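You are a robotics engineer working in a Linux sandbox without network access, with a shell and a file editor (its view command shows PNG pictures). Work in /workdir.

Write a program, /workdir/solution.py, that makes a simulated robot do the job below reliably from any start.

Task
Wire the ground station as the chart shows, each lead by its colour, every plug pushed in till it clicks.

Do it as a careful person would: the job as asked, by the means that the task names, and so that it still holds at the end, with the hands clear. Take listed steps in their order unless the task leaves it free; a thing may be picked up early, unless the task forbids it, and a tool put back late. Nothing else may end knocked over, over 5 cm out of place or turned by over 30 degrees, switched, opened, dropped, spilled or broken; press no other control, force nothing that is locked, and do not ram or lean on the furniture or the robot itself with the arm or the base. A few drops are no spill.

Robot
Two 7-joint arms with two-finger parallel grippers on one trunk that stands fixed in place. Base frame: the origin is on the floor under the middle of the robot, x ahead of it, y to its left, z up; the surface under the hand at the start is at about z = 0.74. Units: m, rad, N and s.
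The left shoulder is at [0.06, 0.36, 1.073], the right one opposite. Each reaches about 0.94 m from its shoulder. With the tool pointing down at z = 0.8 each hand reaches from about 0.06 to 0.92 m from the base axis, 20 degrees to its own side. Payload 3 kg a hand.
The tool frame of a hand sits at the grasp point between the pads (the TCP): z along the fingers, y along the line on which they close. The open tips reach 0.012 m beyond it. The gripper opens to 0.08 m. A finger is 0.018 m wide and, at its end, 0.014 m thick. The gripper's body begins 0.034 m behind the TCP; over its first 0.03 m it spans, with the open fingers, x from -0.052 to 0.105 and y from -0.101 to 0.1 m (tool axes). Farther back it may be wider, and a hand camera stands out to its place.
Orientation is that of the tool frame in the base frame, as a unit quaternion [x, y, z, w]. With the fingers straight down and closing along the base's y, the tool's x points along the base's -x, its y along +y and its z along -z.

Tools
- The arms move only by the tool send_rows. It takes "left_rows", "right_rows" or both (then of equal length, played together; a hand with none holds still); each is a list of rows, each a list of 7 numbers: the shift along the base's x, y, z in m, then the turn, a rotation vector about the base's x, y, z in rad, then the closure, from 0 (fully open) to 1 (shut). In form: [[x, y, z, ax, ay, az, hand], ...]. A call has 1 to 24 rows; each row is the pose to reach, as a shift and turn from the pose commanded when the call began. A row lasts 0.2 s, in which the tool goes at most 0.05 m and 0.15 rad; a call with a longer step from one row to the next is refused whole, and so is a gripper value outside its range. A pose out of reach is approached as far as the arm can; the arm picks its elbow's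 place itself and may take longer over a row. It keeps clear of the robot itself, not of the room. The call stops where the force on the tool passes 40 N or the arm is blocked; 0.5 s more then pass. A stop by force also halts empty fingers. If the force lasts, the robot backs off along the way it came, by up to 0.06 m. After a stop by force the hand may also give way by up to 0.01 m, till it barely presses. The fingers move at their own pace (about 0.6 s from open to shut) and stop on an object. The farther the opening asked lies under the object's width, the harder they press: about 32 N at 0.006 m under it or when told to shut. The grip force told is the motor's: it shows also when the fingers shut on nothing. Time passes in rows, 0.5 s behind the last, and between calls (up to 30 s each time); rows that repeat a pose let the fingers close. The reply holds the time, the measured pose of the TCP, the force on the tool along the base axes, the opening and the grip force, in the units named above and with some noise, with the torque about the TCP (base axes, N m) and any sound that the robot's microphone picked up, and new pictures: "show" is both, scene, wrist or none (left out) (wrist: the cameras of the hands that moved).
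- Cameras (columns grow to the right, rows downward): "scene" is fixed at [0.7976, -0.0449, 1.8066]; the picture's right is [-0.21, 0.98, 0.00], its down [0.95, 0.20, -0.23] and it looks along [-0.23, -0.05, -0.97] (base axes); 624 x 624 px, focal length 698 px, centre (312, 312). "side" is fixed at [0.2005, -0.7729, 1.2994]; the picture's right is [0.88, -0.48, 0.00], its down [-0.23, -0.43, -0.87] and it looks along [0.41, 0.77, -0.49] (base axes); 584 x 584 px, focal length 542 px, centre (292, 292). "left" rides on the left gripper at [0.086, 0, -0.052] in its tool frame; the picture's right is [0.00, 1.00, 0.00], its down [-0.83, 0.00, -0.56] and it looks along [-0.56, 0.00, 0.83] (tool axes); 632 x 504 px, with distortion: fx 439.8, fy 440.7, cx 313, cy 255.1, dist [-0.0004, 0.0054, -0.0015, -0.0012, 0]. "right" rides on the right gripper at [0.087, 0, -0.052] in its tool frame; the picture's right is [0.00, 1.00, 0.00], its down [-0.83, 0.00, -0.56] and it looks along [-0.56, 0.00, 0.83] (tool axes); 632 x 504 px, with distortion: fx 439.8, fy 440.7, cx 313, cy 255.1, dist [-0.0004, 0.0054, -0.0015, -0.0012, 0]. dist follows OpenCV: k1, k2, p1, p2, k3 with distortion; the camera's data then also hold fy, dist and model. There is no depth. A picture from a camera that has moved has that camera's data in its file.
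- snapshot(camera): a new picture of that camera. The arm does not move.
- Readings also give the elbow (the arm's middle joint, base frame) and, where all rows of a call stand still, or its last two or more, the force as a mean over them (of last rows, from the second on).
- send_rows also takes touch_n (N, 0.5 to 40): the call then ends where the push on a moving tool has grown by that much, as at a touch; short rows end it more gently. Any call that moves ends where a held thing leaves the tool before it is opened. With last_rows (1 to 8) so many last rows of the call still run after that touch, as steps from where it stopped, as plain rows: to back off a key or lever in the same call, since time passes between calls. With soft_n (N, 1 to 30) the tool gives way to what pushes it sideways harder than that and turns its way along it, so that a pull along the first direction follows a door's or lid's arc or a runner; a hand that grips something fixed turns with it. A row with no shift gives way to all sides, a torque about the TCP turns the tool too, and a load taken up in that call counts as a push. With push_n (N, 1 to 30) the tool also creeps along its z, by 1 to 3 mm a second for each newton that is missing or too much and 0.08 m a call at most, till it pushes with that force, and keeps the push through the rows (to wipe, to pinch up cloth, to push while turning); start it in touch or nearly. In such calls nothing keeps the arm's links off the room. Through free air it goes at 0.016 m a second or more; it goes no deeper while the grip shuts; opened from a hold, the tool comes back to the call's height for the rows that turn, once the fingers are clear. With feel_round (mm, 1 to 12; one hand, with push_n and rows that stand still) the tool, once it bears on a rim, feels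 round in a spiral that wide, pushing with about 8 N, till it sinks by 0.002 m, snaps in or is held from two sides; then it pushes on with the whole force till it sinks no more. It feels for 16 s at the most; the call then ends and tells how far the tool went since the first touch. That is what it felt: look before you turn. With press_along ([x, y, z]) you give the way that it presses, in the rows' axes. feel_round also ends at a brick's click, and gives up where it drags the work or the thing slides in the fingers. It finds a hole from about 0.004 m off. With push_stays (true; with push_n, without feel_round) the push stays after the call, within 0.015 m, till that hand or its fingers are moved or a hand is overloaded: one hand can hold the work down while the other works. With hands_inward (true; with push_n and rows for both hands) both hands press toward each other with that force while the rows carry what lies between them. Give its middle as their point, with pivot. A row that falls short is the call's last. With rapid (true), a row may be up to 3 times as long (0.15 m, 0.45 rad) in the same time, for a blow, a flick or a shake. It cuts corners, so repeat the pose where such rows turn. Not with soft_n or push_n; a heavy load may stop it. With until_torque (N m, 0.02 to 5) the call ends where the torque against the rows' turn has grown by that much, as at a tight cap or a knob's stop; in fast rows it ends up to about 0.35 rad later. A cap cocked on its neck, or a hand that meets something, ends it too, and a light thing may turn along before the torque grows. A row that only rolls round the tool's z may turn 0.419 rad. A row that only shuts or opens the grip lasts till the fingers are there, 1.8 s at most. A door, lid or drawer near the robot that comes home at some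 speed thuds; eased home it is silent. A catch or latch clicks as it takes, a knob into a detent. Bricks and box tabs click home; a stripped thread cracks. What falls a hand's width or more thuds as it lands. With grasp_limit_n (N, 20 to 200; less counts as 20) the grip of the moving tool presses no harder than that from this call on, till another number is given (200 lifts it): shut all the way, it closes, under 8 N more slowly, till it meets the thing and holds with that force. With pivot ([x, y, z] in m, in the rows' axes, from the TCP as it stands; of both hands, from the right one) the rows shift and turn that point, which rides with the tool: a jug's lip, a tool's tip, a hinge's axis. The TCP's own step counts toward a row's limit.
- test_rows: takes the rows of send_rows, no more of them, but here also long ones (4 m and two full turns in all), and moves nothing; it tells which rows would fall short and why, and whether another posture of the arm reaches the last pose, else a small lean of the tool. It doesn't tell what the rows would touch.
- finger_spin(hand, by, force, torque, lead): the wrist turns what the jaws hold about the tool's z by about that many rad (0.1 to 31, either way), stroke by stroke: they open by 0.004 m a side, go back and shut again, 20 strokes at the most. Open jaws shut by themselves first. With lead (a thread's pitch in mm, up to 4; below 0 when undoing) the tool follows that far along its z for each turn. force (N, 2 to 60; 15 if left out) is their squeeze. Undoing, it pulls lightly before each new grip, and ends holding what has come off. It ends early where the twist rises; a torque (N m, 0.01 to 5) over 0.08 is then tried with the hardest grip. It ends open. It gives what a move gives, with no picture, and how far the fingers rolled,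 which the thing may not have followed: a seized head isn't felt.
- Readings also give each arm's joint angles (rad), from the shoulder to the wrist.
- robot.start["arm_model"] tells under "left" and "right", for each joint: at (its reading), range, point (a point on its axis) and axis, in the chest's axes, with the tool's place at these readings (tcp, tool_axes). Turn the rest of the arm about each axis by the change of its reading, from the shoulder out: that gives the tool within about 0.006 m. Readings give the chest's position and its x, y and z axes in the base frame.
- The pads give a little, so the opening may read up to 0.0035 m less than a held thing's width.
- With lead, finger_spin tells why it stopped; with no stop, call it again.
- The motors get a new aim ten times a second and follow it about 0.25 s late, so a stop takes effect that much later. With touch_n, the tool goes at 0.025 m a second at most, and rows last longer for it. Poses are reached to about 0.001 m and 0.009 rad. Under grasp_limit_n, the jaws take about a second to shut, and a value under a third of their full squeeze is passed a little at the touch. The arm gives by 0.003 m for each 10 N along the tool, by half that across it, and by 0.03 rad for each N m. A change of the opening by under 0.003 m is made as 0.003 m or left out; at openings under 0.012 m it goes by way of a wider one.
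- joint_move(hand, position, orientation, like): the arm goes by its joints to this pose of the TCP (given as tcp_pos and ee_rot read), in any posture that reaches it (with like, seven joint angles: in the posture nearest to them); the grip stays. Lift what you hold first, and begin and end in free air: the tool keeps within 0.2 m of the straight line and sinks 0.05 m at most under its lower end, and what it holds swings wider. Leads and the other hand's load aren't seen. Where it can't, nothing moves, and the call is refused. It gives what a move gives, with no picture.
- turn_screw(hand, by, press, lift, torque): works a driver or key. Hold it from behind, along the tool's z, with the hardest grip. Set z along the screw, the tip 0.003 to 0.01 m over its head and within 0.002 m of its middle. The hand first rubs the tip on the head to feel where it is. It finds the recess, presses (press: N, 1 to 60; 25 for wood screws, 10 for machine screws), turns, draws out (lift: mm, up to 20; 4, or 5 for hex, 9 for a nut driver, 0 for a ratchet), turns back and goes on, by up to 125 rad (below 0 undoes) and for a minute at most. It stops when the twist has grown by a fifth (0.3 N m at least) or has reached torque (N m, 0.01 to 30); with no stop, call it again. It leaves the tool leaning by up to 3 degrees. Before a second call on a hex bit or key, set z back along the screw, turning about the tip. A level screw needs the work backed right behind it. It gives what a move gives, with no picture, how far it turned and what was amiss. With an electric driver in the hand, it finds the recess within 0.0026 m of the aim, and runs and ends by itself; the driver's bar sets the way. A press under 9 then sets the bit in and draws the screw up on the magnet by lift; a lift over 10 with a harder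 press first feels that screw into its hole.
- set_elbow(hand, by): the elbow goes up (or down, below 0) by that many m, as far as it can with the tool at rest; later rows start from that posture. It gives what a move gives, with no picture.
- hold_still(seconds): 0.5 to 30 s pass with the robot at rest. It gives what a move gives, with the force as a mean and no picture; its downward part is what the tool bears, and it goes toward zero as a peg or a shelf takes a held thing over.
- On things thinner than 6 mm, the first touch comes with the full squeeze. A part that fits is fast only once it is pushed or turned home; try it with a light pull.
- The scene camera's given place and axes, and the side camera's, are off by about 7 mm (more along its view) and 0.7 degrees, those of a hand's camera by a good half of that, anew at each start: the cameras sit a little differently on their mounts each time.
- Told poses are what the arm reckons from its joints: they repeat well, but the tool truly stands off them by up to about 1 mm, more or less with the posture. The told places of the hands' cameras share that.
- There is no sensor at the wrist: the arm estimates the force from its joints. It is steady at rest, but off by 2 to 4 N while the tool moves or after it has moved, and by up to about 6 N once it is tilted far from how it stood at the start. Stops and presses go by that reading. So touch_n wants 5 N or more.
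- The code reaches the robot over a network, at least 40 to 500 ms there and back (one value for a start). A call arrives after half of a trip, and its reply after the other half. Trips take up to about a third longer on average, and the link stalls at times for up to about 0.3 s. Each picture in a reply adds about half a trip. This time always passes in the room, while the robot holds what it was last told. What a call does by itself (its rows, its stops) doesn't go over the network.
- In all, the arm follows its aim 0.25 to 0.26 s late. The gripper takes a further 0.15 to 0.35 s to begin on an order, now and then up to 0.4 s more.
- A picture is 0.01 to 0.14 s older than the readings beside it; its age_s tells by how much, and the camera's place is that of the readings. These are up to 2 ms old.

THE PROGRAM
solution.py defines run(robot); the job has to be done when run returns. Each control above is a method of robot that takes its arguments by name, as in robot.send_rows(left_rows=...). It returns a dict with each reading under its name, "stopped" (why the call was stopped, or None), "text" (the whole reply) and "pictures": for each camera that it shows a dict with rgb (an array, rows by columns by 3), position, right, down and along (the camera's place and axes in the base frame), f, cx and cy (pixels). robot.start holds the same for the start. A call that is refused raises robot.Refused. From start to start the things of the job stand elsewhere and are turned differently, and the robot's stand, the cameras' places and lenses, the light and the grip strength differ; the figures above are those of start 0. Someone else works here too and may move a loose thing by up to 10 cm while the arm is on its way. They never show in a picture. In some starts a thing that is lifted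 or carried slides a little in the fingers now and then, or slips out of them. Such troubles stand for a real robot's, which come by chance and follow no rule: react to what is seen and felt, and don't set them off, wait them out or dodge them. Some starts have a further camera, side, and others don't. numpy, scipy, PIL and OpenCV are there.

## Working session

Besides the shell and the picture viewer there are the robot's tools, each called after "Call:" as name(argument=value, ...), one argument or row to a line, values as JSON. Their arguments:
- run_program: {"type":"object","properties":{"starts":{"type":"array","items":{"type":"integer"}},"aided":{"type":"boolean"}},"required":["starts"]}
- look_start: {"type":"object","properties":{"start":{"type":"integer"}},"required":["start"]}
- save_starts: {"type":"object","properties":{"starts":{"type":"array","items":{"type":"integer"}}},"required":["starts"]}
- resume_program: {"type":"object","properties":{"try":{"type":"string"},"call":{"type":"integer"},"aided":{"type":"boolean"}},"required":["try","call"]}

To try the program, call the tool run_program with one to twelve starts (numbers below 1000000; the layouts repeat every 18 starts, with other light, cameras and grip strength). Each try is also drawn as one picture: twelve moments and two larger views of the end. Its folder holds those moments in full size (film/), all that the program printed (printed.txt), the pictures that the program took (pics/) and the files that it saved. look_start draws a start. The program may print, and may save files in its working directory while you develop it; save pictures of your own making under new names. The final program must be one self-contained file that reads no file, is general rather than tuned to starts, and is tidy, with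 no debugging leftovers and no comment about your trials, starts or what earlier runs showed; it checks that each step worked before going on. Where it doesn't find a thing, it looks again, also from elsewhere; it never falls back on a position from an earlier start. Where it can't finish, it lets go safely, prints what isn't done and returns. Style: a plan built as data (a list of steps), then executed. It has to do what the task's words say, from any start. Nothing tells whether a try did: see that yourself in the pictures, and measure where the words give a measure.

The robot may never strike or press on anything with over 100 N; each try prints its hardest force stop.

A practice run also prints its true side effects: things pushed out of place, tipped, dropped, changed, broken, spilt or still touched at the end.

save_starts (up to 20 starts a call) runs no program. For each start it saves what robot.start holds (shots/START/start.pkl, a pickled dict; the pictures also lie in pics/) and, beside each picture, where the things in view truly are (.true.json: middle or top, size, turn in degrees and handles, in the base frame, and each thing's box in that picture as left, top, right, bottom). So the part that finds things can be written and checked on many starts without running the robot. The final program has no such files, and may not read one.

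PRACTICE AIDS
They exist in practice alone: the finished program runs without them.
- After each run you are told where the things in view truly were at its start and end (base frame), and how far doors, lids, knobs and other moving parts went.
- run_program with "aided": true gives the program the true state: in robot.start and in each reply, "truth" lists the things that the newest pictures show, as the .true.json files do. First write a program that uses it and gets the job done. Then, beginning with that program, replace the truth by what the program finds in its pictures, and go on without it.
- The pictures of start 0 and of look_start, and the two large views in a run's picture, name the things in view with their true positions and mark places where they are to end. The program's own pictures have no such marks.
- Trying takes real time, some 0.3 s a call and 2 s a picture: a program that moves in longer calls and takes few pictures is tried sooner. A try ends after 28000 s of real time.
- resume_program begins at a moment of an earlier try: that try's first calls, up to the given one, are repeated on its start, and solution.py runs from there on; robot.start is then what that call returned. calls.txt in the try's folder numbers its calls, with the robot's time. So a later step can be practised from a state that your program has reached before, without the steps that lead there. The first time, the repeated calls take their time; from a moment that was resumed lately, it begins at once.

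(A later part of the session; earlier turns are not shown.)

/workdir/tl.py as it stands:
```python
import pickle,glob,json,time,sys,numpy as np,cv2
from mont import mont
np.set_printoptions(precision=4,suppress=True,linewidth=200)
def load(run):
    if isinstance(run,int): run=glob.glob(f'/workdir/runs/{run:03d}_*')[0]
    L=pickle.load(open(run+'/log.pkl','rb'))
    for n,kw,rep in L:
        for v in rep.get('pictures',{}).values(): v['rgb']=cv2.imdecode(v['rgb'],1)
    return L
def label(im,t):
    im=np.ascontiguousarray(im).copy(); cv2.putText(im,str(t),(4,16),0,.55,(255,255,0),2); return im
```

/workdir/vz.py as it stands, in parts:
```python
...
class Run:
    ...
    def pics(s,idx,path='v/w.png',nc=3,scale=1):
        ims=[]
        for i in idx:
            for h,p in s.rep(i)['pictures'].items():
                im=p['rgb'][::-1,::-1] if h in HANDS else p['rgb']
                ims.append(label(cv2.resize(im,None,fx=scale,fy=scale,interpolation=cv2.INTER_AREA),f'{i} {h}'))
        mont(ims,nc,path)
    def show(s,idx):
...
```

```bash
cd /workdir && cat src/p_job.py
```

```text
# ---------------------------------------------------------------- the job

class Job:
    """The robot at the station, with what it has learnt and done so far."""

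    CLEAR_HEIGHT = 0.080    # of the tool, with a held plug above the ones that are in
    STAND_OFF = 0.045       # of a plug from its seat, where it is measured in the fingers
    PUSHES = (24.0, 27.0, 30.0)

    def __init__(self, robot):
        self.arms = Arms(robot)
        self.station, self.reach = {}, {}
        self.wiring, self.mate = {}, {}
        self.filled, self.firm = set(), set()
        self.plugs, self.layout = {}, None
        self.laid_aside = Counter()
        self.failed_grips = []
        self.shifts = self.misses = 0

    # ---- getting to know the station

    def look_both(self, poses):
        """Both hands' views from these poses. High over the table, the arms' postures are put in order as well."""
        paths = {hand: [poses[hand]] for hand in HANDS}
        self.arms.move(paths, look=True)
        if any([self.arms.unwind(hand, poses[hand]) for hand in HANDS if poses[hand][2] > TABLE_Z + 0.35]):
            self.arms.move(paths, look=True)
        return {hand: self.arms.view(hand) for hand in HANDS}

    def mirrored(self, u, v, w, yaw=0, pitch=0, shift=0.0):
        """A pose for each hand, on its own side of the station; angles in degrees."""
        return {hand: self.station[hand].pose(u, shift + v * SIDE[hand], w, deg(yaw) * SIDE[hand], deg(pitch))
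                for hand in HANDS}

    def locate_station(self):
        for x, y, pitch in ((0.50, 0.20, -3), (0.45, 0.17, 12), (0.45, 0.28, -15), (0.55, 0.30, 10)):
            views = self.look_both({hand: np.array([x, y * SIDE[hand], 1.08, 0, deg(pitch)]) for hand in HANDS})
            if station := find_station(list(views.values())):
                self.station = {hand: station for hand in HANDS}
                return
        raise Trouble("the station wasn't found")

    def calibrate_cameras(self):
        views, fits = [], dict.fromkeys(HANDS)
        for places in (((-0.12, 0.16, 0.30, 0, 28), (-0.10, 0.16, 0.17, -28, 18), (-0.10, 0.17, 0.17, 28, 18),
                        (-0.07, 0.20, 0.14, 0, 10)),
                       ((-0.08, 0.17, 0.14, 0, 10, -0.09), (-0.08, 0.17, 0.14, 0, 10, 0.09))):
            views += [self.look_both(self.mirrored(*where)) for where in places]
            fits = {hand: fits[hand] or calibrate([pair[hand] for pair in views], self.station[hand]) for hand in HANDS}
            if all(fits.values()):
                for hand in HANDS:
                    self.arms.mount[hand], self.station[hand] = fits[hand]
                    self.reach[hand] = parking_strain(self.station[hand], hand)
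                return
        raise Trouble("the sockets weren't seen well enough")

    def study_chart(self):
        views = []
        for where in ((-0.12, 0.16, 0.31, 0, 34), (-0.10, 0.18, 0.28, -15, 38), (-0.08, 0.16, 0.30, 0, 36, 0.08),
                      (-0.08, 0.16, 0.30, 0, 36, -0.08)):
            views += self.look_both(self.mirrored(*where)).values()
            if wiring := read_chart(views, self.station["left"]):
                self.wiring, self.mate = wiring, mates(wiring)
                return
        raise Trouble("the chart couldn't be read")

    # ---- finding a plug

    def sight(self, view):
        return Sight(view, self.station[view.hand], self.filled)

    def survey(self, needed):
        """Look at the table from above and find the loose plugs.

        It is looked at from more places while a needed colour's plugs are missing, and after each miss of a plug.
        """
        empty = [socket for socket in SOCKETS if socket not in self.filled]
        sights, self.plugs = [], {}
        for hand in HANDS:
            self.arms.set_opening(hand, GRIP_OPENING)
        for where in ((-0.165, 0.21, 0.36, 0, -22), (-0.06, 0.38, 0.30, 0, -10), (-0.13, 0.19, 0.24, 0, -18, 0.12),
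                      (-0.13, 0.19, 0.24, 0, -18, -0.12)):
            sights += [self.sight(view) for view in self.look_both(self.mirrored(*where)).values()]
            scene, complete = Scene(sights, self.station["left"]), True
            for socket in empty:
                wanted = 1 + (self.mate[socket] in empty)
                found = [plug for plug, _ in scene.plugs(self.wiring[socket])[:wanted]]
                complete &= len(found) == wanted or self.wiring[socket] not in needed
                if found:
                    self.plugs[socket] = self.plug_for(socket, found)
            if complete and len(sights) > 2 * self.misses:
                break
        self.layout = Layout(scene, self.plugs, self.wiring)
        return scene

    def plug_for(self, socket, plugs):
        """Of a lead's loose plugs, the one that goes to this socket without crossing the other."""
        left = np.cross(UP, heading(self.station["left"].yaw) + 0.5 * sum(heading(plug[3]) for plug in plugs))
        return max(plugs, key=lambda plug: plug[:3] @ left * (socket.v - self.mate[socket].v))

    def look_closely(self, scene, colour, plug, hand):
        """The scene with a close view of a plug added, and the plug in that view or None."""
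        station, boxes = self.station[hand], obstacles(self.filled)
        middle = place(plug, [-0.012, 0, 0])
        poses = [moved(np.array([*middle[:2], station.origin[2] + height, yaw, deg(3)]), -0.013)
                 for turn in deg([0, 180, 30, -30, 150, -150, 60, -60, 90, -90]) for height in (0.085, 0.125, 0.165)
                 for yaw in [turn_for(hand, plug[3] + turn)]]
        pose = next((pose for pose in poses if strain(hand, pose) < np.inf and clearance(station, boxes, pose) > 0.008),
                    self.arms.pose[hand])
        if self.approach(hand, pose, look=True):
            return scene, None
        sight = self.sight(self.arms.view(hand))
        found = [found for found, _ in sight.plugs(colour)]
        propped = (fit_plug(sight, colour, flat, PROPPED)[0] for flat in found)
        near = (near for near in itertools.chain(found, propped) if np.linalg.norm(near[:2] - plug[:2]) < 0.012)
        return Scene([sight, *scene.sights], station), next(near, None)

    def approach(self, hand, pose, look=False):
        """Bring a hand to a pose from above while the other gets out of its way; tell why that was stopped."""
        idle = HANDS[hand == "left"]
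        over = raised(pose, max(self.station[hand].origin[2] + 0.18 - pose[2], 0))
        return self.arms.move({hand: [over, pose], idle: [PARKED[idle]]}, look=look)

    # ---- taking hold and letting go

    def can_seat(self, hand, socket, pitch=deg(3)):
        """The cost of a hand's reaching a socket; infinite if it can't."""
        return strain(hand, seat(self.station[hand], socket) + [0, 0, 0.009, 0, pitch])

    def choose_grip(self, scene, socket, plug, hands, to_seat=False, least_offset=0.0):
        """The best grip on a plug or its tail for these hands (or None), and the test for other leads around it."""
        colour, boxes = self.wiring[socket], obstacles(self.filled)
        tail = scene.tail(colour, plug)
        taken = scene.clutter(colour, plug, tail)
        plug = np.array([*plug[:4], 0.0])
        neighbours = [other for other in self.plugs.values() if np.linalg.norm(other[:2] - plug[:2]) > 0.011]
        options = []
        for hand in hands:
            for cost, offset, pose, opening, facing in grip_poses(self.station[hand], plug, tail):
                pose[3] = turn_for(hand, pose[3])
                seating = self.can_seat(hand, socket, pose[4]) if facing and to_seat else np.inf
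                cost += strain(hand, pose) + 0.15 * abs(pose[3]) + min(seating, 2.0 + self.shifts)
                cost += 30 * max(-0.15 - SIDE[hand] * plug[1], 0)
                cost += sum(3 * np.exp(-np.linalg.norm((pose - failed) / [0.02, 0.02, 0.01, 1, 1]))
                            for failed in self.failed_grips)
                if cost < np.inf and offset > least_offset:
                    options.append(Grip(cost, hand, plug, offset, pose, pose, opening, seating < np.inf, False))
        best = None
        for grip in sorted(options, key=lambda grip: grip.cost):
            station = self.station[grip.hand]
            if best and grip.cost >= best.cost:
                break
            if straddles(grip, neighbours):
                grip = grip._replace(cost=grip.cost + 4)
            for extra, entry in crowding(taken, station, grip):
                if ((not best or grip.cost + extra < best.cost)
                        and all(clearance(station, boxes, pose) > 0.003 for pose in (grip.pose, entry))):
                    best = grip._replace(cost=grip.cost + extra, entry=entry, crowded=extra > 0.5)
        return best, taken

    def above(self, hand, pose, height):
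        """A pose brought to this height over the table."""
        return np.array([*pose[:2], self.station[hand].origin[2] + height, *pose[3:]])

    def take(self, grip):
        """Come down with shut fingers, part them over a grip and take hold. Gives the grip as it was made, or None."""
        arms, hand = self.arms, grip.hand
        arms.set_opening(hand, 0.0)
        over = self.above(hand, grip.entry, self.CLEAR_HEIGHT)
        if arms.move({hand: [raised(over, max(arms.pose[hand][2] - over[2], 0)), over]}, speed=0.1):
            return None
        hover = raised(grip.pose, grip.entry[2] - grip.pose[2])
        if not arms.feel(hand, [grip.entry, hover]):
            arms.feel(hand, [raised(hover, arms.pose[hand][2] + 0.003 - hover[2])])
        arms.grip(hand, grip.opening)
        arms.feel(hand, [raised(grip.pose, height) for height in np.linspace(0.004, 0, 5)], limit=7)
        pose = arms.pose[hand]
        if np.linalg.norm((pose - grip.pose)[:2]) > 0.003 or pose[2] - grip.plug[2] > FINGER_TIP + 0.0025:
            return None
        arms.grip(hand, 0.0)
        return grip._replace(pose=pose) if self.holds(grip) else None

    def holds(self, grip):
        low, high = (0.0095, 0.0132) if grip.offset < PLUG_HALF_LENGTH else (0.001, 0.005)
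        return low < self.arms.opening(grip.hand) < high

    def let_go(self, hand, opening=GRIP_OPENING, wary=True):
        """Open the fingers and rise. If wary, feel for a cable that hangs on a finger, and give way to it."""
        arms = self.arms
        arms.grip(hand, opening)
        for limit in (8, 9, 11, 14):
            if arms.feel(hand, [self.above(hand, arms.pose[hand], 0.22 if wary else self.CLEAR_HEIGHT)], limit):
                break
            pull = arms.force(hand) * [1, 1, 0]
            goal = arms.pose[hand] + [*(0.03 * pull / max(np.linalg.norm(pull), 3)), 0, 0]
            if clearance(self.station[hand], obstacles(self.filled), goal) > 0.005:
                arms.feel(hand, [goal], limit)
        if not wary:
            arms.move({hand: [self.above(hand, arms.pose[hand], 0.14)]}, speed=0.12, rest=0)

    def fetch(self, socket, to_seat):
        """Look for a socket's plug and take hold of its lead. Gives the grip and the test for other leads, or None."""
        colour = self.wiring[socket]
        scene = self.survey([colour])
        if socket not in self.plugs:
            raise Trouble(f"no loose {colour} plug was found")
        plug = self.plugs[socket]
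        grip, _ = self.choose_grip(scene, socket, plug, HANDS, to_seat)
        hand = grip.hand if grip else max(HANDS, key=lambda hand: SIDE[hand] * plug[1])
        self.misses += 1
        scene, close = self.look_closely(scene, colour, plug, hand)
        if close is not None:
            grip, taken = self.choose_grip(scene, socket, close, [hand], to_seat)
        elif self.misses > 2:
            # A plug that can't be made out where it lies is drawn out by its cable.
            grip, taken = self.choose_grip(scene, socket, plug, [hand], least_offset=0.06)
        else:
            return None
        if not grip:
            return None
        if not (made := self.take(grip)):
            self.failed_grips.append(grip.pose)
            self.let_go(hand, grip.opening)
            return None
        self.misses = 0
        return made, taken

    # ---- moving a plug to where it can be taken

    def room_behind(self, socket, grip, behind):
        """How far a held cable can be drawn back before the hand meets a lead that is in and lies across it."""
        ways = [self.station[grip.hand].to_base([*crossing, 0]) - grip.pose[:3] for end in self.filled
                for crossing in self.layout.stacked.get((self.wiring[end], self.wiring[socket]), [])]
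        return min((way @ behind - 0.02 for way in ways if way @ behind > abs(way @ np.cross(UP, behind))),
                   default=np.inf)

    def free_spot(self, socket, grip, taken, costs):
        """The hand pose that lays a held plug at a parking spot with room, given a cost for each spot."""
        hand, plug, station, boxes = grip.hand, grip.plug, self.station[grip.hand], obstacles(self.filled)
        # A plug that is held far from its body, or lies under another cable, can only be drawn straight back.
        axis = np.linspace(place(plug, [PLUG_HALF_LENGTH, 0, 0]), [*grip.pose[:2], plug[2]], 60)
        covered = grip.offset > PLUG_HALF_LENGTH and taken(axis + grid([0], [0], [0.002, 0.008, 0.014])[:, None]).any()
        rigid = grip.offset < 0.06 and not covered
        behind = (axis[-1] - axis[0]) / np.linalg.norm(axis[-1] - axis[0])
        turns = wrap(station.yaw + deg(np.array([-20, 0, 20])) - plug[3]) if rigid else [0.0]
        room = np.inf if grip.offset < PLUG_HALF_LENGTH else self.room_behind(socket, grip, behind)
        options = []
        for turn, (spot, cost) in itertools.product(turns, zip(PARKING[:, :2], costs)):
            goal = np.array([*station.to_base([*spot, PLUG_HALF_WIDTH]), plug[3] + turn, 0.0])
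            pose = grip.pose + [0, 0, 0, turn, 0]
            pose[:2] = goal[:2] + Frame(np.zeros(3), turn).to_base(grip.pose[:3] - plug[:3])[:2]
            pose[2] = min(pose[2], station.origin[2] + 0.02)
            way = goal[:3] - plug[:3]
            cost += strain(hand, pose) + 0.5 * abs(turn) + 60 * max(0.03 - np.linalg.norm(way), 0)
            cost += 200 * max(way @ behind - room, 0)
            if not rigid:
                cost += 60 * (abs(way @ np.cross(UP, behind)) + max(0.04 + 0.03 * covered - way @ behind, 0))
            if self.mate[socket] in self.filled:
                anchor = place(seat(station, self.mate[socket]), [BOOT_END, 0, 0])
                cost += 100 * max(np.linalg.norm(place(goal, [BOOT_END, 0, 0]) - anchor) - 0.33, 0)
            options.append((cost, pose, goal))
        best = (np.inf, grip.pose)
        around = grid(np.linspace(-0.03, 0.03, 16), np.linspace(-0.036, 0.036, 25), [-0.002])
        for cost, pose, goal in sorted(options, key=lambda option: option[0]):
            if cost >= best[0]:
                break
            cost += 30 * taken(place(goal, around)).mean()
            regrip = np.array([*goal[:2], goal[2] + 0.009, wrap(goal[3]), deg(3)])
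            if (cost < best[0] and min(clearance(station, boxes, pose), clearance(station, boxes, regrip)) > 0.008
                    and all(clearance(station, boxes, passed) > 0.002
                            for passed in self.arms.spread(hand, self.shift_path(hand, pose), 0.15))):
                best = (cost, pose)
        return best[1]

    def shift_path(self, hand, goal):
        """Waypoints that lift a held lead a little, draw it away from the station and bring it over a goal."""
        start, back = self.arms.pose[hand], -heading(self.station[hand].yaw)
        way = (goal - start)[:3]
        up = raised(start, max(way[2] + 0.018, 0))
        height = max(up[2] - goal[2], min(0.25 * abs(way @ np.cross(UP, back)), 0.05))
        turning = up + [*(max(way @ back, 0) * back), 0, 0]
        return [up, turning, raised(turning, goal[2] + height - up[2]), raised(goal, height)]

    def shift(self, socket, grip, taken, costs):
        """Draw a held plug out from where it lies, lay it down in the open and let go; tell whether it got there."""
        arms, hand = self.arms, grip.hand
        self.shifts += 1
        goal = self.free_spot(socket, grip, taken, costs)
        arrived = arms.feel(hand, self.shift_path(hand, goal)) and self.holds(grip)
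        # It is let go a little over the table, so that no cable gets pinched under it.
        sinking = arms.pose[hand][2] - goal[2] - (0.005 if arrived else 0.018)
        if sinking > 0.002:
            arms.feel(hand, [raised(arms.pose[hand], -sinking)], limit=7)
        self.let_go(hand, grip.opening, wary=bool(self.filled))
        return arrived

    def lay_aside(self, socket, goal):
        """Move a plug to a goal on the table, or as near to it as there is room."""
        self.shifts = 0
        self.laid_aside[socket] += 1
        for _ in range(3):
            if hold := self.fetch(socket, to_seat=False):
                if self.shift(socket, *hold, closeness(goal) + np.minimum(*self.reach.values())):
                    return
                break
        raise Trouble(f"the {self.wiring[socket]} plug couldn't be laid aside")

    def hand_over(self, socket, grip, taken, costs):
        """Lay a held plug where a hand can take it by its body and bring it to its socket."""
        reach = np.minimum(*[self.reach[hand] + self.can_seat(hand, socket) for hand in HANDS])
        self.shift(socket, grip, taken, costs + reach)

    def stages(self):
        """The work that is left as the leads last lay: sockets to wire, and plugs to lay aside before them."""
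        reach = np.minimum(*self.reach.values())
        moving = {socket: reach + 0.8 + 2 * self.laid_aside[socket] ** 2 for socket in SOCKETS}
        clasps = [(socket, goal) for socket, goal in self.layout.clasps() if self.laid_aside[socket] < 2]
        return [((), [clasps]), *self.layout.stages(self.filled, moving)]

    # ---- seating a plug

    def ready_pose(self, socket, grip):
        """The hand pose that holds a plug in front of its socket."""
        goal = seat(self.station[grip.hand], socket, self.STAND_OFF)
        return hand_pose_for(grip.pose, held_plug(grip, grip.pose), goal)

    def carry(self, socket, grip):
        """Bring a held plug from the table to the front of its socket; tell whether it got there."""
        hand, station = grip.hand, self.station[grip.hand]
        ready = self.ready_pose(socket, grip)
        up = self.above(hand, self.arms.pose[hand], self.CLEAR_HEIGHT)
        back = up - [*(max(station.to_local(up[:3])[0] + 0.06, 0) * heading(station.yaw)), 0, 0]
        return (self.arms.feel(hand, [up, back, self.above(hand, ready, self.CLEAR_HEIGHT), ready], look=True)
                and self.holds(grip))

    def measure_held(self, socket, grip):
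        """The hand pose that takes the plug home as it now sits in the fingers, or None if there is none."""
        arms, hand, station = self.arms, grip.hand, self.station[grip.hand]
        pose = arms.reading(hand, station.yaw)
        plug, seen = fit_raised_plug(arms.view(hand), self.wiring[socket], held_plug(grip, pose), HELD)
        home = hand_pose_for(pose, plug, seat(station, socket))
        fits = seen > WELL_SEEN and abs(plug[4]) < deg(25) and strain(hand, moved(home, -0.005)) < np.inf
        return home if fits and clearance(station, obstacles(self.filled), home) > 0 else None

    def push_home(self, socket, grip):
        """Push a plug that is held in front of its socket in, till it clicks; then let go. Tell whether it did."""
        arms, hand = self.arms, grip.hand
        way, pin = heading(self.station[hand].yaw), PIN_LENGTH[socket.kind]
        for push in self.PUSHES:
            home = self.measure_held(socket, grip) if self.holds(grip) else None
            if home is None:
                break
            ready = moved(home, -self.STAND_OFF)
            arms.feel(hand, [moved(home, -pin - 0.017), moved(home, -pin - 0.005)])
            arms.move({hand: [arms.pose[hand]]}, rest=3, push_n=push, feel_round=4, press_along=way.tolist())
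            if arms.heard_click():
                self.filled.add(socket)
                self.let_go(hand, wary=grip.crowded)
                return True
            arms.feel(hand, [moved(arms.pose[hand], -0.02), ready], limit=25, look=True)
        return False

    def put_back(self, socket, grip, taken):
        """Lay down a plug that didn't go in, if it is still held, and let go."""
        if self.holds(grip):
            pose = np.array([*self.arms.pose[grip.hand][:2], grip.pose[2], self.arms.pose[grip.hand][3], grip.pose[4]])
            goal = (-0.18, self.station[grip.hand].to_local(pose[:3])[1])
            self.hand_over(socket, grip._replace(pose=pose, plug=held_plug(grip, pose)), taken, closeness(goal) / 4)
        else:
            self.let_go(grip.hand)

    def wire(self, socket):
        """Bring the plug that the chart asks for into a socket."""
        self.shifts = 0
        self.firm.clear()
        for _ in range(6):
            if not (hold := self.fetch(socket, to_seat=True)):
                continue
            if not hold[0].direct:
                self.hand_over(socket, *hold, self.layout.handing_over(socket, self.filled))
            elif self.carry(socket, hold[0]) and self.push_home(socket, hold[0]):
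                return
            else:
                self.put_back(socket, *hold)
        raise Trouble(f"the {self.wiring[socket]} plug didn't go into {socket.name}")

    # ---- making sure

    def press(self, socket):
        """Take a plug in its socket and push it once more, since a tug at its cable can draw it out a little."""
        arms, hand = self.arms, min(HANDS, key=lambda hand: self.can_seat(hand, socket))
        plug = seat(self.station[hand], socket)
        pose = raised(moved(plug, -0.005), 0.0085) + [0, 0, 0, 0, deg(3)]
        grip = Grip(0.0, hand, plug, 0.005, pose, raised(pose, 0.012), GRIP_OPENING, True, False)
        if self.approach(hand, self.above(hand, pose, 0.12)):
            raise Trouble(f"{socket.name} couldn't be reached")
        if self.take(grip):
            # The push is eased off before the fingers open, or the hand would spring forward.
            for push in (self.PUSHES[0], 2.0):
                arms.move({hand: [arms.pose[hand]]}, rest=9, push_n=push, press_along=heading(plug[3]).tolist())
            self.firm.add(socket)
        elif arms.opening(hand) < PLUG_HALF_WIDTH:
            self.filled.discard(socket)
        self.let_go(hand, wary=False)
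        if socket not in self.firm:
            raise Trouble(f"no plug could be taken in {socket.name}")

    def inspect(self):
        """Look down on every socket, to see that its plug has the chart's colour and is home."""
        self.arms.move({hand: [pose] for hand, pose in self.mirrored(-0.08, 0.2, 0.22).items()})
        for groups in ((SOCKETS[:3], SOCKETS[5:8]), (SOCKETS[3:5], SOCKETS[8:])):
            middles = [np.mean([socket.v for socket in group]) for group in groups]
            views = self.look_both({hand: self.station[hand].pose(-0.02, middle, 0.17, 0, deg(-10))
                                    for hand, middle in zip(HANDS, middles)})
            for hand, group in zip(HANDS, groups):
                for socket in group:
                    home = seat(self.station[hand], socket)
                    plug, seen = fit_raised_plug(views[hand], self.wiring[socket], home, SEATED)
                    if seen > WELL_SEEN and -0.004 < (home - plug)[:3] @ heading(home[3]) < 0.0012:
                        self.filled.add(socket)
                    else:
                        self.firm.discard(socket)
        self.arms.move({hand: [raised(self.arms.pose[hand], 0.05)] for hand in HANDS})
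        if len(self.firm) < len(SOCKETS):
            raise Trouble("not every plug is home")

    def withdraw(self):
        """Open both hands and take them up and out of the way."""
        paths = {}
        for hand in HANDS:
            self.arms.grip(hand, max(self.arms.opening(hand), GRIP_OPENING))
            paths[hand] = [raised(self.arms.pose[hand], max(TABLE_Z + 0.2 - self.arms.pose[hand][2], 0)), PARKED[hand]]
        if self.arms.move(paths):
            raise Trouble("the hands didn't get all the way back")
```

```bash
cd /workdir && cat tr.py && python3 tr.py 018_start114:145:185 && python3 tr.py 018_start114:340:412 | head -90
```

```text
import sys,re,glob
import numpy as np
def short(g):
    g=re.sub(r'\.\d(?=[ °\]])','',g); return g.replace('left','L').replace('right','R')
for name in sys.argv[1:]:
  name,*rng=name.split(':')
  for d in sorted(glob.glob(f'/workdir/runs/{name}')):
    L=[l for l in open(d+'/trace.txt').read().split('\n') if '   F ' not in l or np.linalg.norm([float(x) for x in re.findall(r'-?\d+\.\d*',l.split('   F ')[1])])>32]
    print('==',d.split('/')[-1]); blocks=[]; oks=[]
    def flush():
        if oks: print('  ok:',' '.join(oks)); oks.clear()
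    for l in L:
        if re.search(r'\] (WIRE|DRAW_BACK|PRESS|PLAN|INSPECT 0|Step|All|Not)',l) or not blocks: blocks.append([])
        blocks[-1].append(l)
    for b in blocks:
        t='\n'.join(b); n=int(re.match(r'\[(\d+)',b[0]).group(1))
        if rng and not int(rng[0])<=n<=int(rng[1]): continue
        stops=[l for l in b if ('  < ' in l and 'snap' not in l) or '   F ' in l]
        if not rng and not stops and t.count('take ->')==1 and t.count('look_closely')==1 and ('push_home -> True' in t and t.count('measure_held')==1 or 'DRAW' in b[0] and 'shift -> True' in t):
            g=re.findall(r'take -> G\((.*)\)',t)[-1]
            oks.append(('d' if 'DRAW' in b[0] else '')+b[0].split()[-1][1:3]+('t' if int(re.search(r'off(\d+)',g).group(1))>14 else '')+('c' if 'crowded' in g else '')+('s' if 'side' in g else '')); continue
        if not rng and 'PRESS' in b[0] and not stops and 'take -> G' in t: oks.append('p'); continue
        if 'INSPECT' in b[0]:
            flush(); v=[l.split('INSPECT ')[1].replace('[',' ').split()[:4] for l in b if 'INSPECT' in l]
            print('  INSPECT',' '.join(f"{a[0]}:{a[3]}"+('' if a[1]=='True' else 'F')+('' if float(a[2])>0.07 else f'(q{a[2]})') for a in v)); continue
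        if 'PLAN' not in b[0]: flush()
        for l in b:
            l=re.sub(r'stopped in row (\d+) \((\w)\w+ hand\): (the force on the tool )?',r'\2 row\1 ',l); l=re.sub(r'; the commanded pose.*?(\S+)$',r' \1',l); l=re.sub(r' +',' ',l)
            l=l.replace('changed by as much as was asked','touch').replace('it sank and bears again, or is held from two sides','sank')
            if 'inspect ->' in l or not l or ('survey' in l and len(l)>150): continue
            if not rng and re.search(r'survey|look_closely -> \(|carry -> True|measure_held -> \[|PLAN|shift -> True|take -> G|snap',l): continue
            if not rng and 'choose_grip' in l and any('look_closely -> (' in m for m in b[b.index(next(x for x in b if x.startswith(l.split(']')[0]) and 'choose_grip' in x))+1:][:1]): continue
            print('   ',short(re.sub(r'^\[(\d+) [\d.]+\]',r'\1',l))[:150] if not rng else l[:170])
    flush()
== 018_start114
    [145 464.6] WIRE #8white
    [146 467.8] choose_grip -> (G(3.3 right [-112.5 -214.1 17.3 3° 3.0°] off12 D crowded side))
    [147 472.1] look_closely -> ([-99.7 -212.7 5.8 3° -2.4°])
    [147 472.1] choose_grip -> (G(1.2 right [-106.6 -213.1 14.3 3° 3.0°] off7 D crowded side))
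    [152 484.7] take -> G(1.2 right [-106.6 -213.1 14.3 3° 3.0°] off7 D crowded side)
    [153 491.3] carry -> True
    [153 491.3] held [ 0.1 -0.1 0.7 0.1 0.2] 0.074
    [153 491.3] measure_held -> [-22.8 -210.9 49.1 0° 2.8°]
    [155 498.4] < r row4 sank None
    [156 501.2] held [ 0.1 -0.3 0.4 0.1 0.3] 0.074
    [156 501.2] measure_held -> [-22.8 -210.6 49.5 0° 2.6°]
    [158 508.1] < r row4 sank None
    [159 510.8] held [ 0.4 -0.3 0.4 0.2 0.5] 0.074
    [159 510.8] measure_held -> [-23.1 -210.7 49.6 0° 2.3°]
    [161 520.0] < r row4 sank None
    [162 522.7] push_home -> False
    [162 522.7] free_spot -> [-188.7 -210.0 14.3 0° 3.0°]
    [166 542.6] shift -> True
    [166 542.6] put_back -> None
    [169 549.7] choose_grip -> (G(0.1 right [-180.6 -216.2 14.3 -10° 3.0°] off2 D))
    [170 553.8] look_closely -> ([-177.2 -216.2 5.6 -10° -2.0°])
    [170 553.8] choose_grip -> (G(0.1 right [-179.2 -215.9 14.3 -10° 3.0°] off2 D))
    [175 565.9] take -> G(0.1 right [-179.2 -215.9 14.3 -10° 3.0°] off2 D)
    [176 575.5] carry -> True
    [176 575.5] held [-0.6 -0.2 1.2 -0.1 -0.3] 0.082
    [176 575.5] measure_held -> [-17.1 -210.6 49.0 0° 2.9°]
    [178 583.4] < r row4 sank snap
    [181 588.4] push_home -> True
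    [183 594.7] PLAN | d6g d3g 3g 6g d0r d5r 5r 0r i
    [183 594.7] DRAW_BACK [-0.16 -0.44] #6green
    [185 601.5] choose_grip -> (G(2.1 right [46.0 -439.2 14.3 3° 3.0°] off2 shift))
    [186 605.0] look_closely -> ([48.8 -438.4 5.3 3° -1.9°])
    [186 605.0] choose_grip -> (G(2.1 right [46.8 -438.5 14.3 3° 3.0°] off2 shift))
    [191 616.6] take -> G(2.1 right [46.8 -438.5 14.3 3° 3.0°] off2 shift)
    [191 616.6] free_spot -> [-164.3 -457.1 14.3 0° 3.0°]
    [195 640.1] shift -> True
== 018_start114
    [350 1111.6] PRESS #5red
    [356 1123.5] take -> G(0.0 right [-20.4 -33.9 49.8 0° 3.0°] off5 D)
    [361 1134.4] PRESS #6green
    [367 1146.4] take -> G(0.0 right [-20.5 -85.9 49.8 0° 3.0°] off5 D)
    [372 1157.6] PRESS #7blue
    [378 1169.4] take -> G(0.0 right [-20.6 -137.9 49.8 0° 3.0°] off5 D)
    [383 1180.3] PRESS #8white
    [389 1192.2] take -> G(0.0 right [-20.7 -210.9 49.8 0° 3.0°] off5 D)
    [394 1203.0] PRESS #9blue
    [400 1214.9] take -> G(0.0 right [-20.8 -262.9 49.8 0° 3.0°] off5 D)
  INSPECT 0:0.4 1:1.2 2:1.1 5:0.4 6:0.6 7:0.4 3:-0.2 4:-0.2 8:-0. 9:0.1
    [412 1245.3] All plugs are in.
```

```bash
cd /workdir && cat top.py vz.py m4.py | head -120; ls runs | tail -20
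```

```text
from vz import *
def top(R,i,res=0.0013,w=0.012,us=(0.08,-0.36),vs=(0.48,-0.48)):
    U=np.arange(us[0],us[1],-res); V=np.arange(vs[0],vs[1],-res); G=grid(U,V,[w]).reshape(len(U),len(V),3)
    out=np.zeros((len(U),len(V),3),np.float32)
    for h in HANDS:
        if h not in R.L[i][2]['pictures']: continue
        v=R.view(i,h); im=v.sample(v.rgb,R.st[h].to_base(G))
        m=(im.sum(2)>0)&((G[...,1]*SIDE[h]>0)|(out.sum(2)==0))
        out[m]=im[m]
    out=np.clip(out*1.3,0,255).astype(np.uint8)
    for u in (-0.1,-0.2,-0.3): out[int((us[0]-u)/res),::6]=255
    return out
def surveys(R): return [e[1] for e in R.E if e[0]=='survey']
if __name__=='__main__':
    ims=[]
    for a in sys.argv[1:]:
        n,*idx=a.split(':'); R=Run(n); S=surveys(R)
        for k in idx:
            i=S[int(k)] if int(k)<0 else min(S,key=lambda s:abs(s-int(k)))
            ims.append(label(top(R,i),f'{n} {i}'))
    mont(ims,2,'v/w.png')
from tl import *
from core import *
def overlay(S,c,plugs,centre=None,half=None,zoom=None,size=400):
    v=S.view
    if centre is None: centre=v.project(plugs[0][:3])
    if half is None: half=int(0.035*440/np.linalg.norm(plugs[0][:3]-v.position))
    z=size/(2*half)
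    M=np.array([[-z,0,size/2+z*centre[0]],[0,-z,size/2+z*centre[1]]])
    im=cv2.warpAffine(v.rgb,M,(size,size),flags=cv2.INTER_CUBIC)
    m=cv2.warpAffine(S.masks[c].astype(np.uint8),M,(size,size),flags=cv2.INTER_NEAREST)
    im[cv2.morphologyEx(m,cv2.MORPH_GRADIENT,np.ones((2,2),np.uint8))>0]=(0,255,255)
    for p in plugs:
        for q in v.project(place(p,plug_outline(v,p))):
            cv2.circle(im,tuple(np.round(M@np.r_[q,1]).astype(int).tolist()),1,(255,0,255),-1)
    return im
WIRING=dict(zip(SOCKETS,[dict(r='red',y='yellow',g='green',w='white',b='blue')[c] for c in 'ryygwrgbwb']))
class Run:
    def __init__(s,d):
        if not d.startswith('/'): d=glob.glob(f'/workdir/runs/{d}')[0]
        s.d=d; s.L=pickle.load(open(d+'/log.pkl','rb')); s.E=pickle.load(open(d+'/events.pkl','rb'))
        s.cal=s.E[-1][5]; s.st={h:Frame(c[1],c[2]) for h,c in s.cal.items()}
    def rep(s,i):
        r=dict(s.L[i][2]); r['pictures']={k:{**v,'rgb':cv2.imdecode(v['rgb'],1)} for k,v in r.get('pictures',{}).items()}; return r
    def view(s,i,h=None):
        r=s.rep(i); h=h or [k for k in r['pictures'] if k in HANDS][0]
        return View(r,h,s.cal[h][0])
    def filled(s,i):
        e=[e for e in s.E if e[2]<=i+1]; return [SOCKETS[k] for k in e[-1][6]] if e else []
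    def sight(s,i,h=None):
        v=s.view(i,h); return Sight(v,s.st[v.hand],s.filled(i))
    def truth(s,i,c):
        out=[]
        for t in s.L[i][2].get('truth',[]):
            if t['name']==c+' plug':
                yaw=np.radians(t['yaw']+90); p=np.array(t['centre'])
                out.append(np.r_[p+heading(yaw)*(0.024-t['size'][2]/2),yaw,np.radians(90-t['tilt'])])
        return out
    def pics(s,idx,path='v/w.png',nc=3,scale=1):
        ims=[]
        for i in idx:
            for h,p in s.rep(i)['pictures'].items():
                im=p['rgb'][::-1,::-1] if h in HANDS else p['rgb']
                ims.append(label(cv2.resize(im,None,fx=scale,fy=scale,interpolation=cv2.INTER_AREA),f'{i} {h}'))
        mont(ims,nc,path)
    def show(s,idx):
        for i in idx:
            n,kw,r=s.L[i]
            hs=[h for h in HANDS if h+'_rows' in kw] or ([kw['hand']] if 'hand' in kw else [])
            print(i,n,{k:(len(v) if 'rows' in k else v) for k,v in kw.items()},r.get('time_s'),(r.get('stopped') or '')[:90],r.get('heard') or '')
            for h in hs:
                R=Rotation.from_quat(r[h+'_ee_rot']).as_matrix(); yaw=np.arctan2(-R[0,1],R[1,1]); pitch=np.arctan2(R[:,2]@heading(yaw),-R[2,2])
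                print('    ',h,(s.st[h].to_local(r[h+'_tcp_pos'])*1000).round(1),np.degrees([yaw,pitch]).round(1),'last row',np.round(kw.get(h+'_rows',[[0]])[-1],4),'F',r[h+'_force'],'w',r[h+'_width'],'q',r[h+'_joint angles'])
            extra=[k for k in r if k not in s.L[0][2] and not k.endswith('mean force') and 'allow' not in k and k not in('truth','heard')]
            if extra: print('    ',{k:r[k] for k in extra})
            odd=[l for l in r['text'].split('\n') if l.split(':')[0] not in r and 'allow' not in l]
            if odd: print('    TEXT',odd)
from vz import *
from top import surveys
import time,sys
from collections import Counter
def layout(R,i):
    sights=[R.sight(j,h) for j in range(i,i+2) if len(R.L[j][2].get('pictures',{}))==2 and (j==i or R.st['left'].to_local(R.L[j][2]['left_tcp_pos'])[1]>0.37 and R.L[j][2]['left_tcp_pos'][2]>1.0 and R.st['left'].to_local(R.L[j][2]['left_tcp_pos'])[0]>-0.07) for h in HANDS]
    sc=Scene(sights,R.st['left']); job=Job.__new__(Job); job.station=R.st; job.mate=mates(WIRING); F=R.filled(i); plugs={}
    for s in SOCKETS:
        if s not in F:
            f=[p for p,_ in sc.plugs(WIRING[s])[:1+(job.mate[s] not in F)]]
            if f: plugs[s]=job.plug_for(s,f)
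    return Layout(sc,plugs,WIRING),F,R.st
def report(n,Y,F,st):
    t=time.time(); reach=0.8+np.minimum(*[parking_strain(st[h],h) for h in HANDS]); out=[]; done=set(F)
    for ss,moves in Y.stages(set(F),{s:reach for s in SOCKETS}):
        for s,g in sum(moves,[]):
            p=Y.spots[s]; out.append(f'd{SOCKETS.index(s)}{WIRING[s][0]}({p[0]*1e2:.0f},{p[1]*1e2:.0f}>{g[0]*1e2:.0f},{g[1]*1e2:.0f})')
        out+=[f'{SOCKETS.index(s)}{WIRING[s][0].upper()}' for s in ss]
    print(n,' '.join(a[0]+'>'+b[0] for a,b in Y.stacked),[(SOCKETS.index(s),np.round(m,2)) for s,m in Y.clasps()] or '','|',' '.join(out),f'{time.time()-t:.1f}s')
if __name__=='__main__':
  if sys.argv[1]=='all':
    import os
    from all18 import RUNS
    if not os.path.exists('lay18.pkl'):
        D={}
        for k,n in RUNS.items():
            R=Run(n); Y,F,st=layout(R,surveys(R)[0]); del Y.hindrance,Y.parking,Y.tied; D[k]=Y.__dict__,st
        pickle.dump(D,open('lay18.pkl','wb'))
    for k,(d,st) in pickle.load(open('lay18.pkl','rb')).items():
        Y=Layout.__new__(Layout); Y.__dict__=d; Y.hindrance=functools.cache(Y.hindrance); Y.parking=functools.cache(Y.parking); Y.tied=functools.cache(Y.tied); report(k,Y,[],st)
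  else:
    for a in sys.argv[1:]:
        n,*idx=a.split(':'); R=Run(n); S=surveys(R)
        for k in idx or [0]:
            i=min(S,key=lambda s:abs(s-int(k))); report(f'{n}:{i}',*layout(R,i))
016_start100
016_start102
016_start103
016_start104
016_start106
016_start107
016_start113
016_start90
017_start101
017_start105
017_start109
017_start112
017_start116
017_start96
018_start110
018_start114
018_start119
018_start123
018_start127
018_start131
```

```bash
cd /workdir && python3 -c "
from vz import *
R=Run('018_start114')
R.show(range(152,163)); R.show(range(176,180))
R.pics([147,153,156,159,162,176],nc=3)
" | cut -c1-330
```

```text
152 send_rows {'right_rows': 3} 484.7  
     right [-104.5 -212.8   14.6] [3.4 3. ] last row [0. 0. 0. 0. 0. 0. 1.] F [-0.6, 2.4, -0.6] w 0.0117 q [0.77, 0.567, -0.422, 2.367, 0.801, 0.284, -0.422]
153 send_rows {'show': 'wrist', 'touch_n': 10, 'right_rows': 15} 491.3  
     right [ -66.1 -210.3   49.6] [0.2 2.8] last row [ 0.0389  0.0025  0.0355  0.     -0.     -0.0587  1.    ] F [-0.7, 2.7, 1.9] w 0.0117 q [0.841, 0.552, -0.553, 2.279, 0.695, 0.422, -0.284]
154 send_rows {'touch_n': 10, 'right_rows': 4} 493.9  
     right [ -39.8 -210.3   49. ] [0.2 2.8] last row [ 0.0259  0.     -0.0006 -0.      0.0044 -0.      1.    ] F [-2.6, 1.4, 0.5] w 0.0117 q [0.806, 0.602, -0.548, 2.19, 0.679, 0.468, -0.274]
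155 send_rows {'push_n': 24.0, 'feel_round': 4, 'press_along': [0.9999991142939468, 0.001330943771069832, 0.0], 'right_rows': 4} 498.4 stopped in row 4 (right hand): it sank and bears again, or is held from two sides; the com 
     right [ -23.4 -210.1   50.4] [-0.3  2.1] last row [0. 0. 0. 0. 0. 0. 1.] F [-3.8, 1.8, 1.6] w 0.0117 q [0.791, 0.634, -0.553, 2.128, 0.651, 0.513, -0.244]
     {'the right tool went since the first touch': [0.0098, 0.0004, 0.0009], 'stopped in row 4 (right hand)': 'it sank and bears again, or is held from two sides; the commanded pose is now the measured one'}
156 send_rows {'show': 'wrist', 'touch_n': 25, 'right_rows': 5} 501.2  
     right [ -64.9 -210.7   49.5] [0.2 2.6] last row [-0.0427 -0.0004 -0.0006  0.0019 -0.012   0.0074  1.    ] F [-0.5, 1.4, -0.2] w 0.0117 q [0.829, 0.552, -0.543, 2.278, 0.667, 0.419, -0.262]
157 send_rows {'touch_n': 10, 'right_rows': 4} 503.8  
     right [ -39.7 -210.6   49.8] [0.2 2.6] last row [ 0.026   0.0003  0.0003 -0.      0.002  -0.      1.    ] F [-2.1, 1.6, -0.9] w 0.0117 q [0.798, 0.597, -0.541, 2.192, 0.649, 0.464, -0.251]
158 send_rows {'push_n': 27.0, 'feel_round': 4, 'press_along': [0.9999991142939468, 0.001330943771069832, 0.0], 'right_rows': 4} 508.1 stopped in row 4 (right hand): it sank and bears again, or is held from two sides; the com 
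     right [ -23.3 -210.3   50.6] [-0.1  1.5] last row [0. 0. 0. 0. 0. 0. 1.] F [-4.7, 2.2, 0.1] w 0.0117 q [0.778, 0.63, -0.545, 2.122, 0.623, 0.522, -0.225]
     {'the right tool went since the first touch': [0.0073, 0.0002, 0.0006], 'stopped in row 4 (right hand)': 'it sank and bears again, or is held from two sides; the commanded pose is now the measured one'}
159 send_rows {'show': 'wrist', 'touch_n': 25, 'right_rows': 5} 510.8  
     right [ -65.  -210.2   50.3] [-0.1  2.3] last row [-0.0428  0.0001 -0.0005  0.008  -0.02    0.0035  1.    ] F [-0.7, 1.4, -1.0] w 0.0117 q [0.812, 0.545, -0.529, 2.276, 0.646, 0.424, -0.244]
160 send_rows {'touch_n': 10, 'right_rows': 4} 513.5  
     right [ -40.  -210.5   49.7] [-0.1  2.2] last row [ 0.0257 -0.0001  0.0001 -0.      0.006   0.      1.    ] F [-1.1, 2.5, 0.0] w 0.0117 q [0.778, 0.59, -0.525, 2.19, 0.632, 0.468, -0.237]
161 send_rows {'push_n': 30.0, 'feel_round': 4, 'press_along': [0.9999991142939468, 0.001330943771069832, 0.0], 'right_rows': 4} 520.0 stopped in row 4 (right hand): it sank and bears again, or is held from two sides; the com 
     right [ -22.7 -210.2   50.8] [-0.5  0.2] last row [0. 0. 0. 0. 0. 0. 1.] F [-0.9, 0.5, 1.3] w 0.0117 q [0.752, 0.627, -0.527, 2.108, 0.599, 0.552, -0.204]
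     {'the right tool went since the first touch': [0.009, 0.0002, 0.0005], 'stopped in row 4 (right hand)': 'it sank and bears again, or is held from two sides; the commanded pose is now the measured one'}
162 send_rows {'show': 'wrist', 'touch_n': 25, 'right_rows': 5} 522.7  
     right [ -65.5 -210.3   50. ] [-0.1  1.8] last row [-0.0437 -0.0002 -0.0006 -0.0001 -0.036   0.0093  1.    ] F [1.3, 1.1, -0.6] w 0.0117 q [0.792, 0.539, -0.513, 2.276, 0.62, 0.426, -0.225]
176 send_rows {'show': 'wrist', 'touch_n': 10, 'right_rows': 21} 575.5  
     right [ -61.3 -210.9   49.9] [0.2 2.9] last row [ 0.1164  0.0055  0.0357 -0.     -0.      0.179   1.    ] F [0.2, 2.2, 0.7] w 0.0117 q [0.202, 0.461, 0.0, 2.307, -0.038, 0.325, 0.234]
177 send_rows {'touch_n': 10, 'right_rows': 4} 578.1  
     right [ -35.3 -211.2   49. ] [0.2 2.9] last row [ 0.0266  0.0003 -0.001  -0.      0.0024 -0.      1.    ] F [-0.5, 0.0, 0.7] w 0.0117 q [0.192, 0.51, 0.002, 2.217, -0.035, 0.367, 0.222]
178 send_rows {'push_n': 24.0, 'feel_round': 4, 'press_along': [0.9999991142939468, 0.001330943771069832, 0.0], 'right_rows': 4} 583.4 stopped in row 4 (right hand): it sank and bears again, or is held from two sides; the com snap
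     right [ -15.6 -210.3   51. ] [0.  1.3] last row [0.     0.     0.     0.0021 0.     0.     1.    ] F [-1.7, 2.0, -0.2] w 0.0117 q [0.175, 0.545, 0.014, 2.128, -0.021, 0.447, 0.204]
     {'the right tool went since the first touch': [0.0133, 0.0004, 0.0015], 'stopped in row 4 (right hand)': 'it sank and bears again, or is held from two sides; the commanded pose is now the measured one'}
179 send_rows {'right_rows': 3} 584.8  
     right [ -15.8 -210.3   50.9] [0.  1.1] last row [ 0.     0.     0.    -0.002 -0.    -0.     0.7  ] F [-1.9, 1.4, -0.4] w 0.0238 q [0.175, 0.545, 0.014, 2.128, -0.021, 0.447, 0.204]
```

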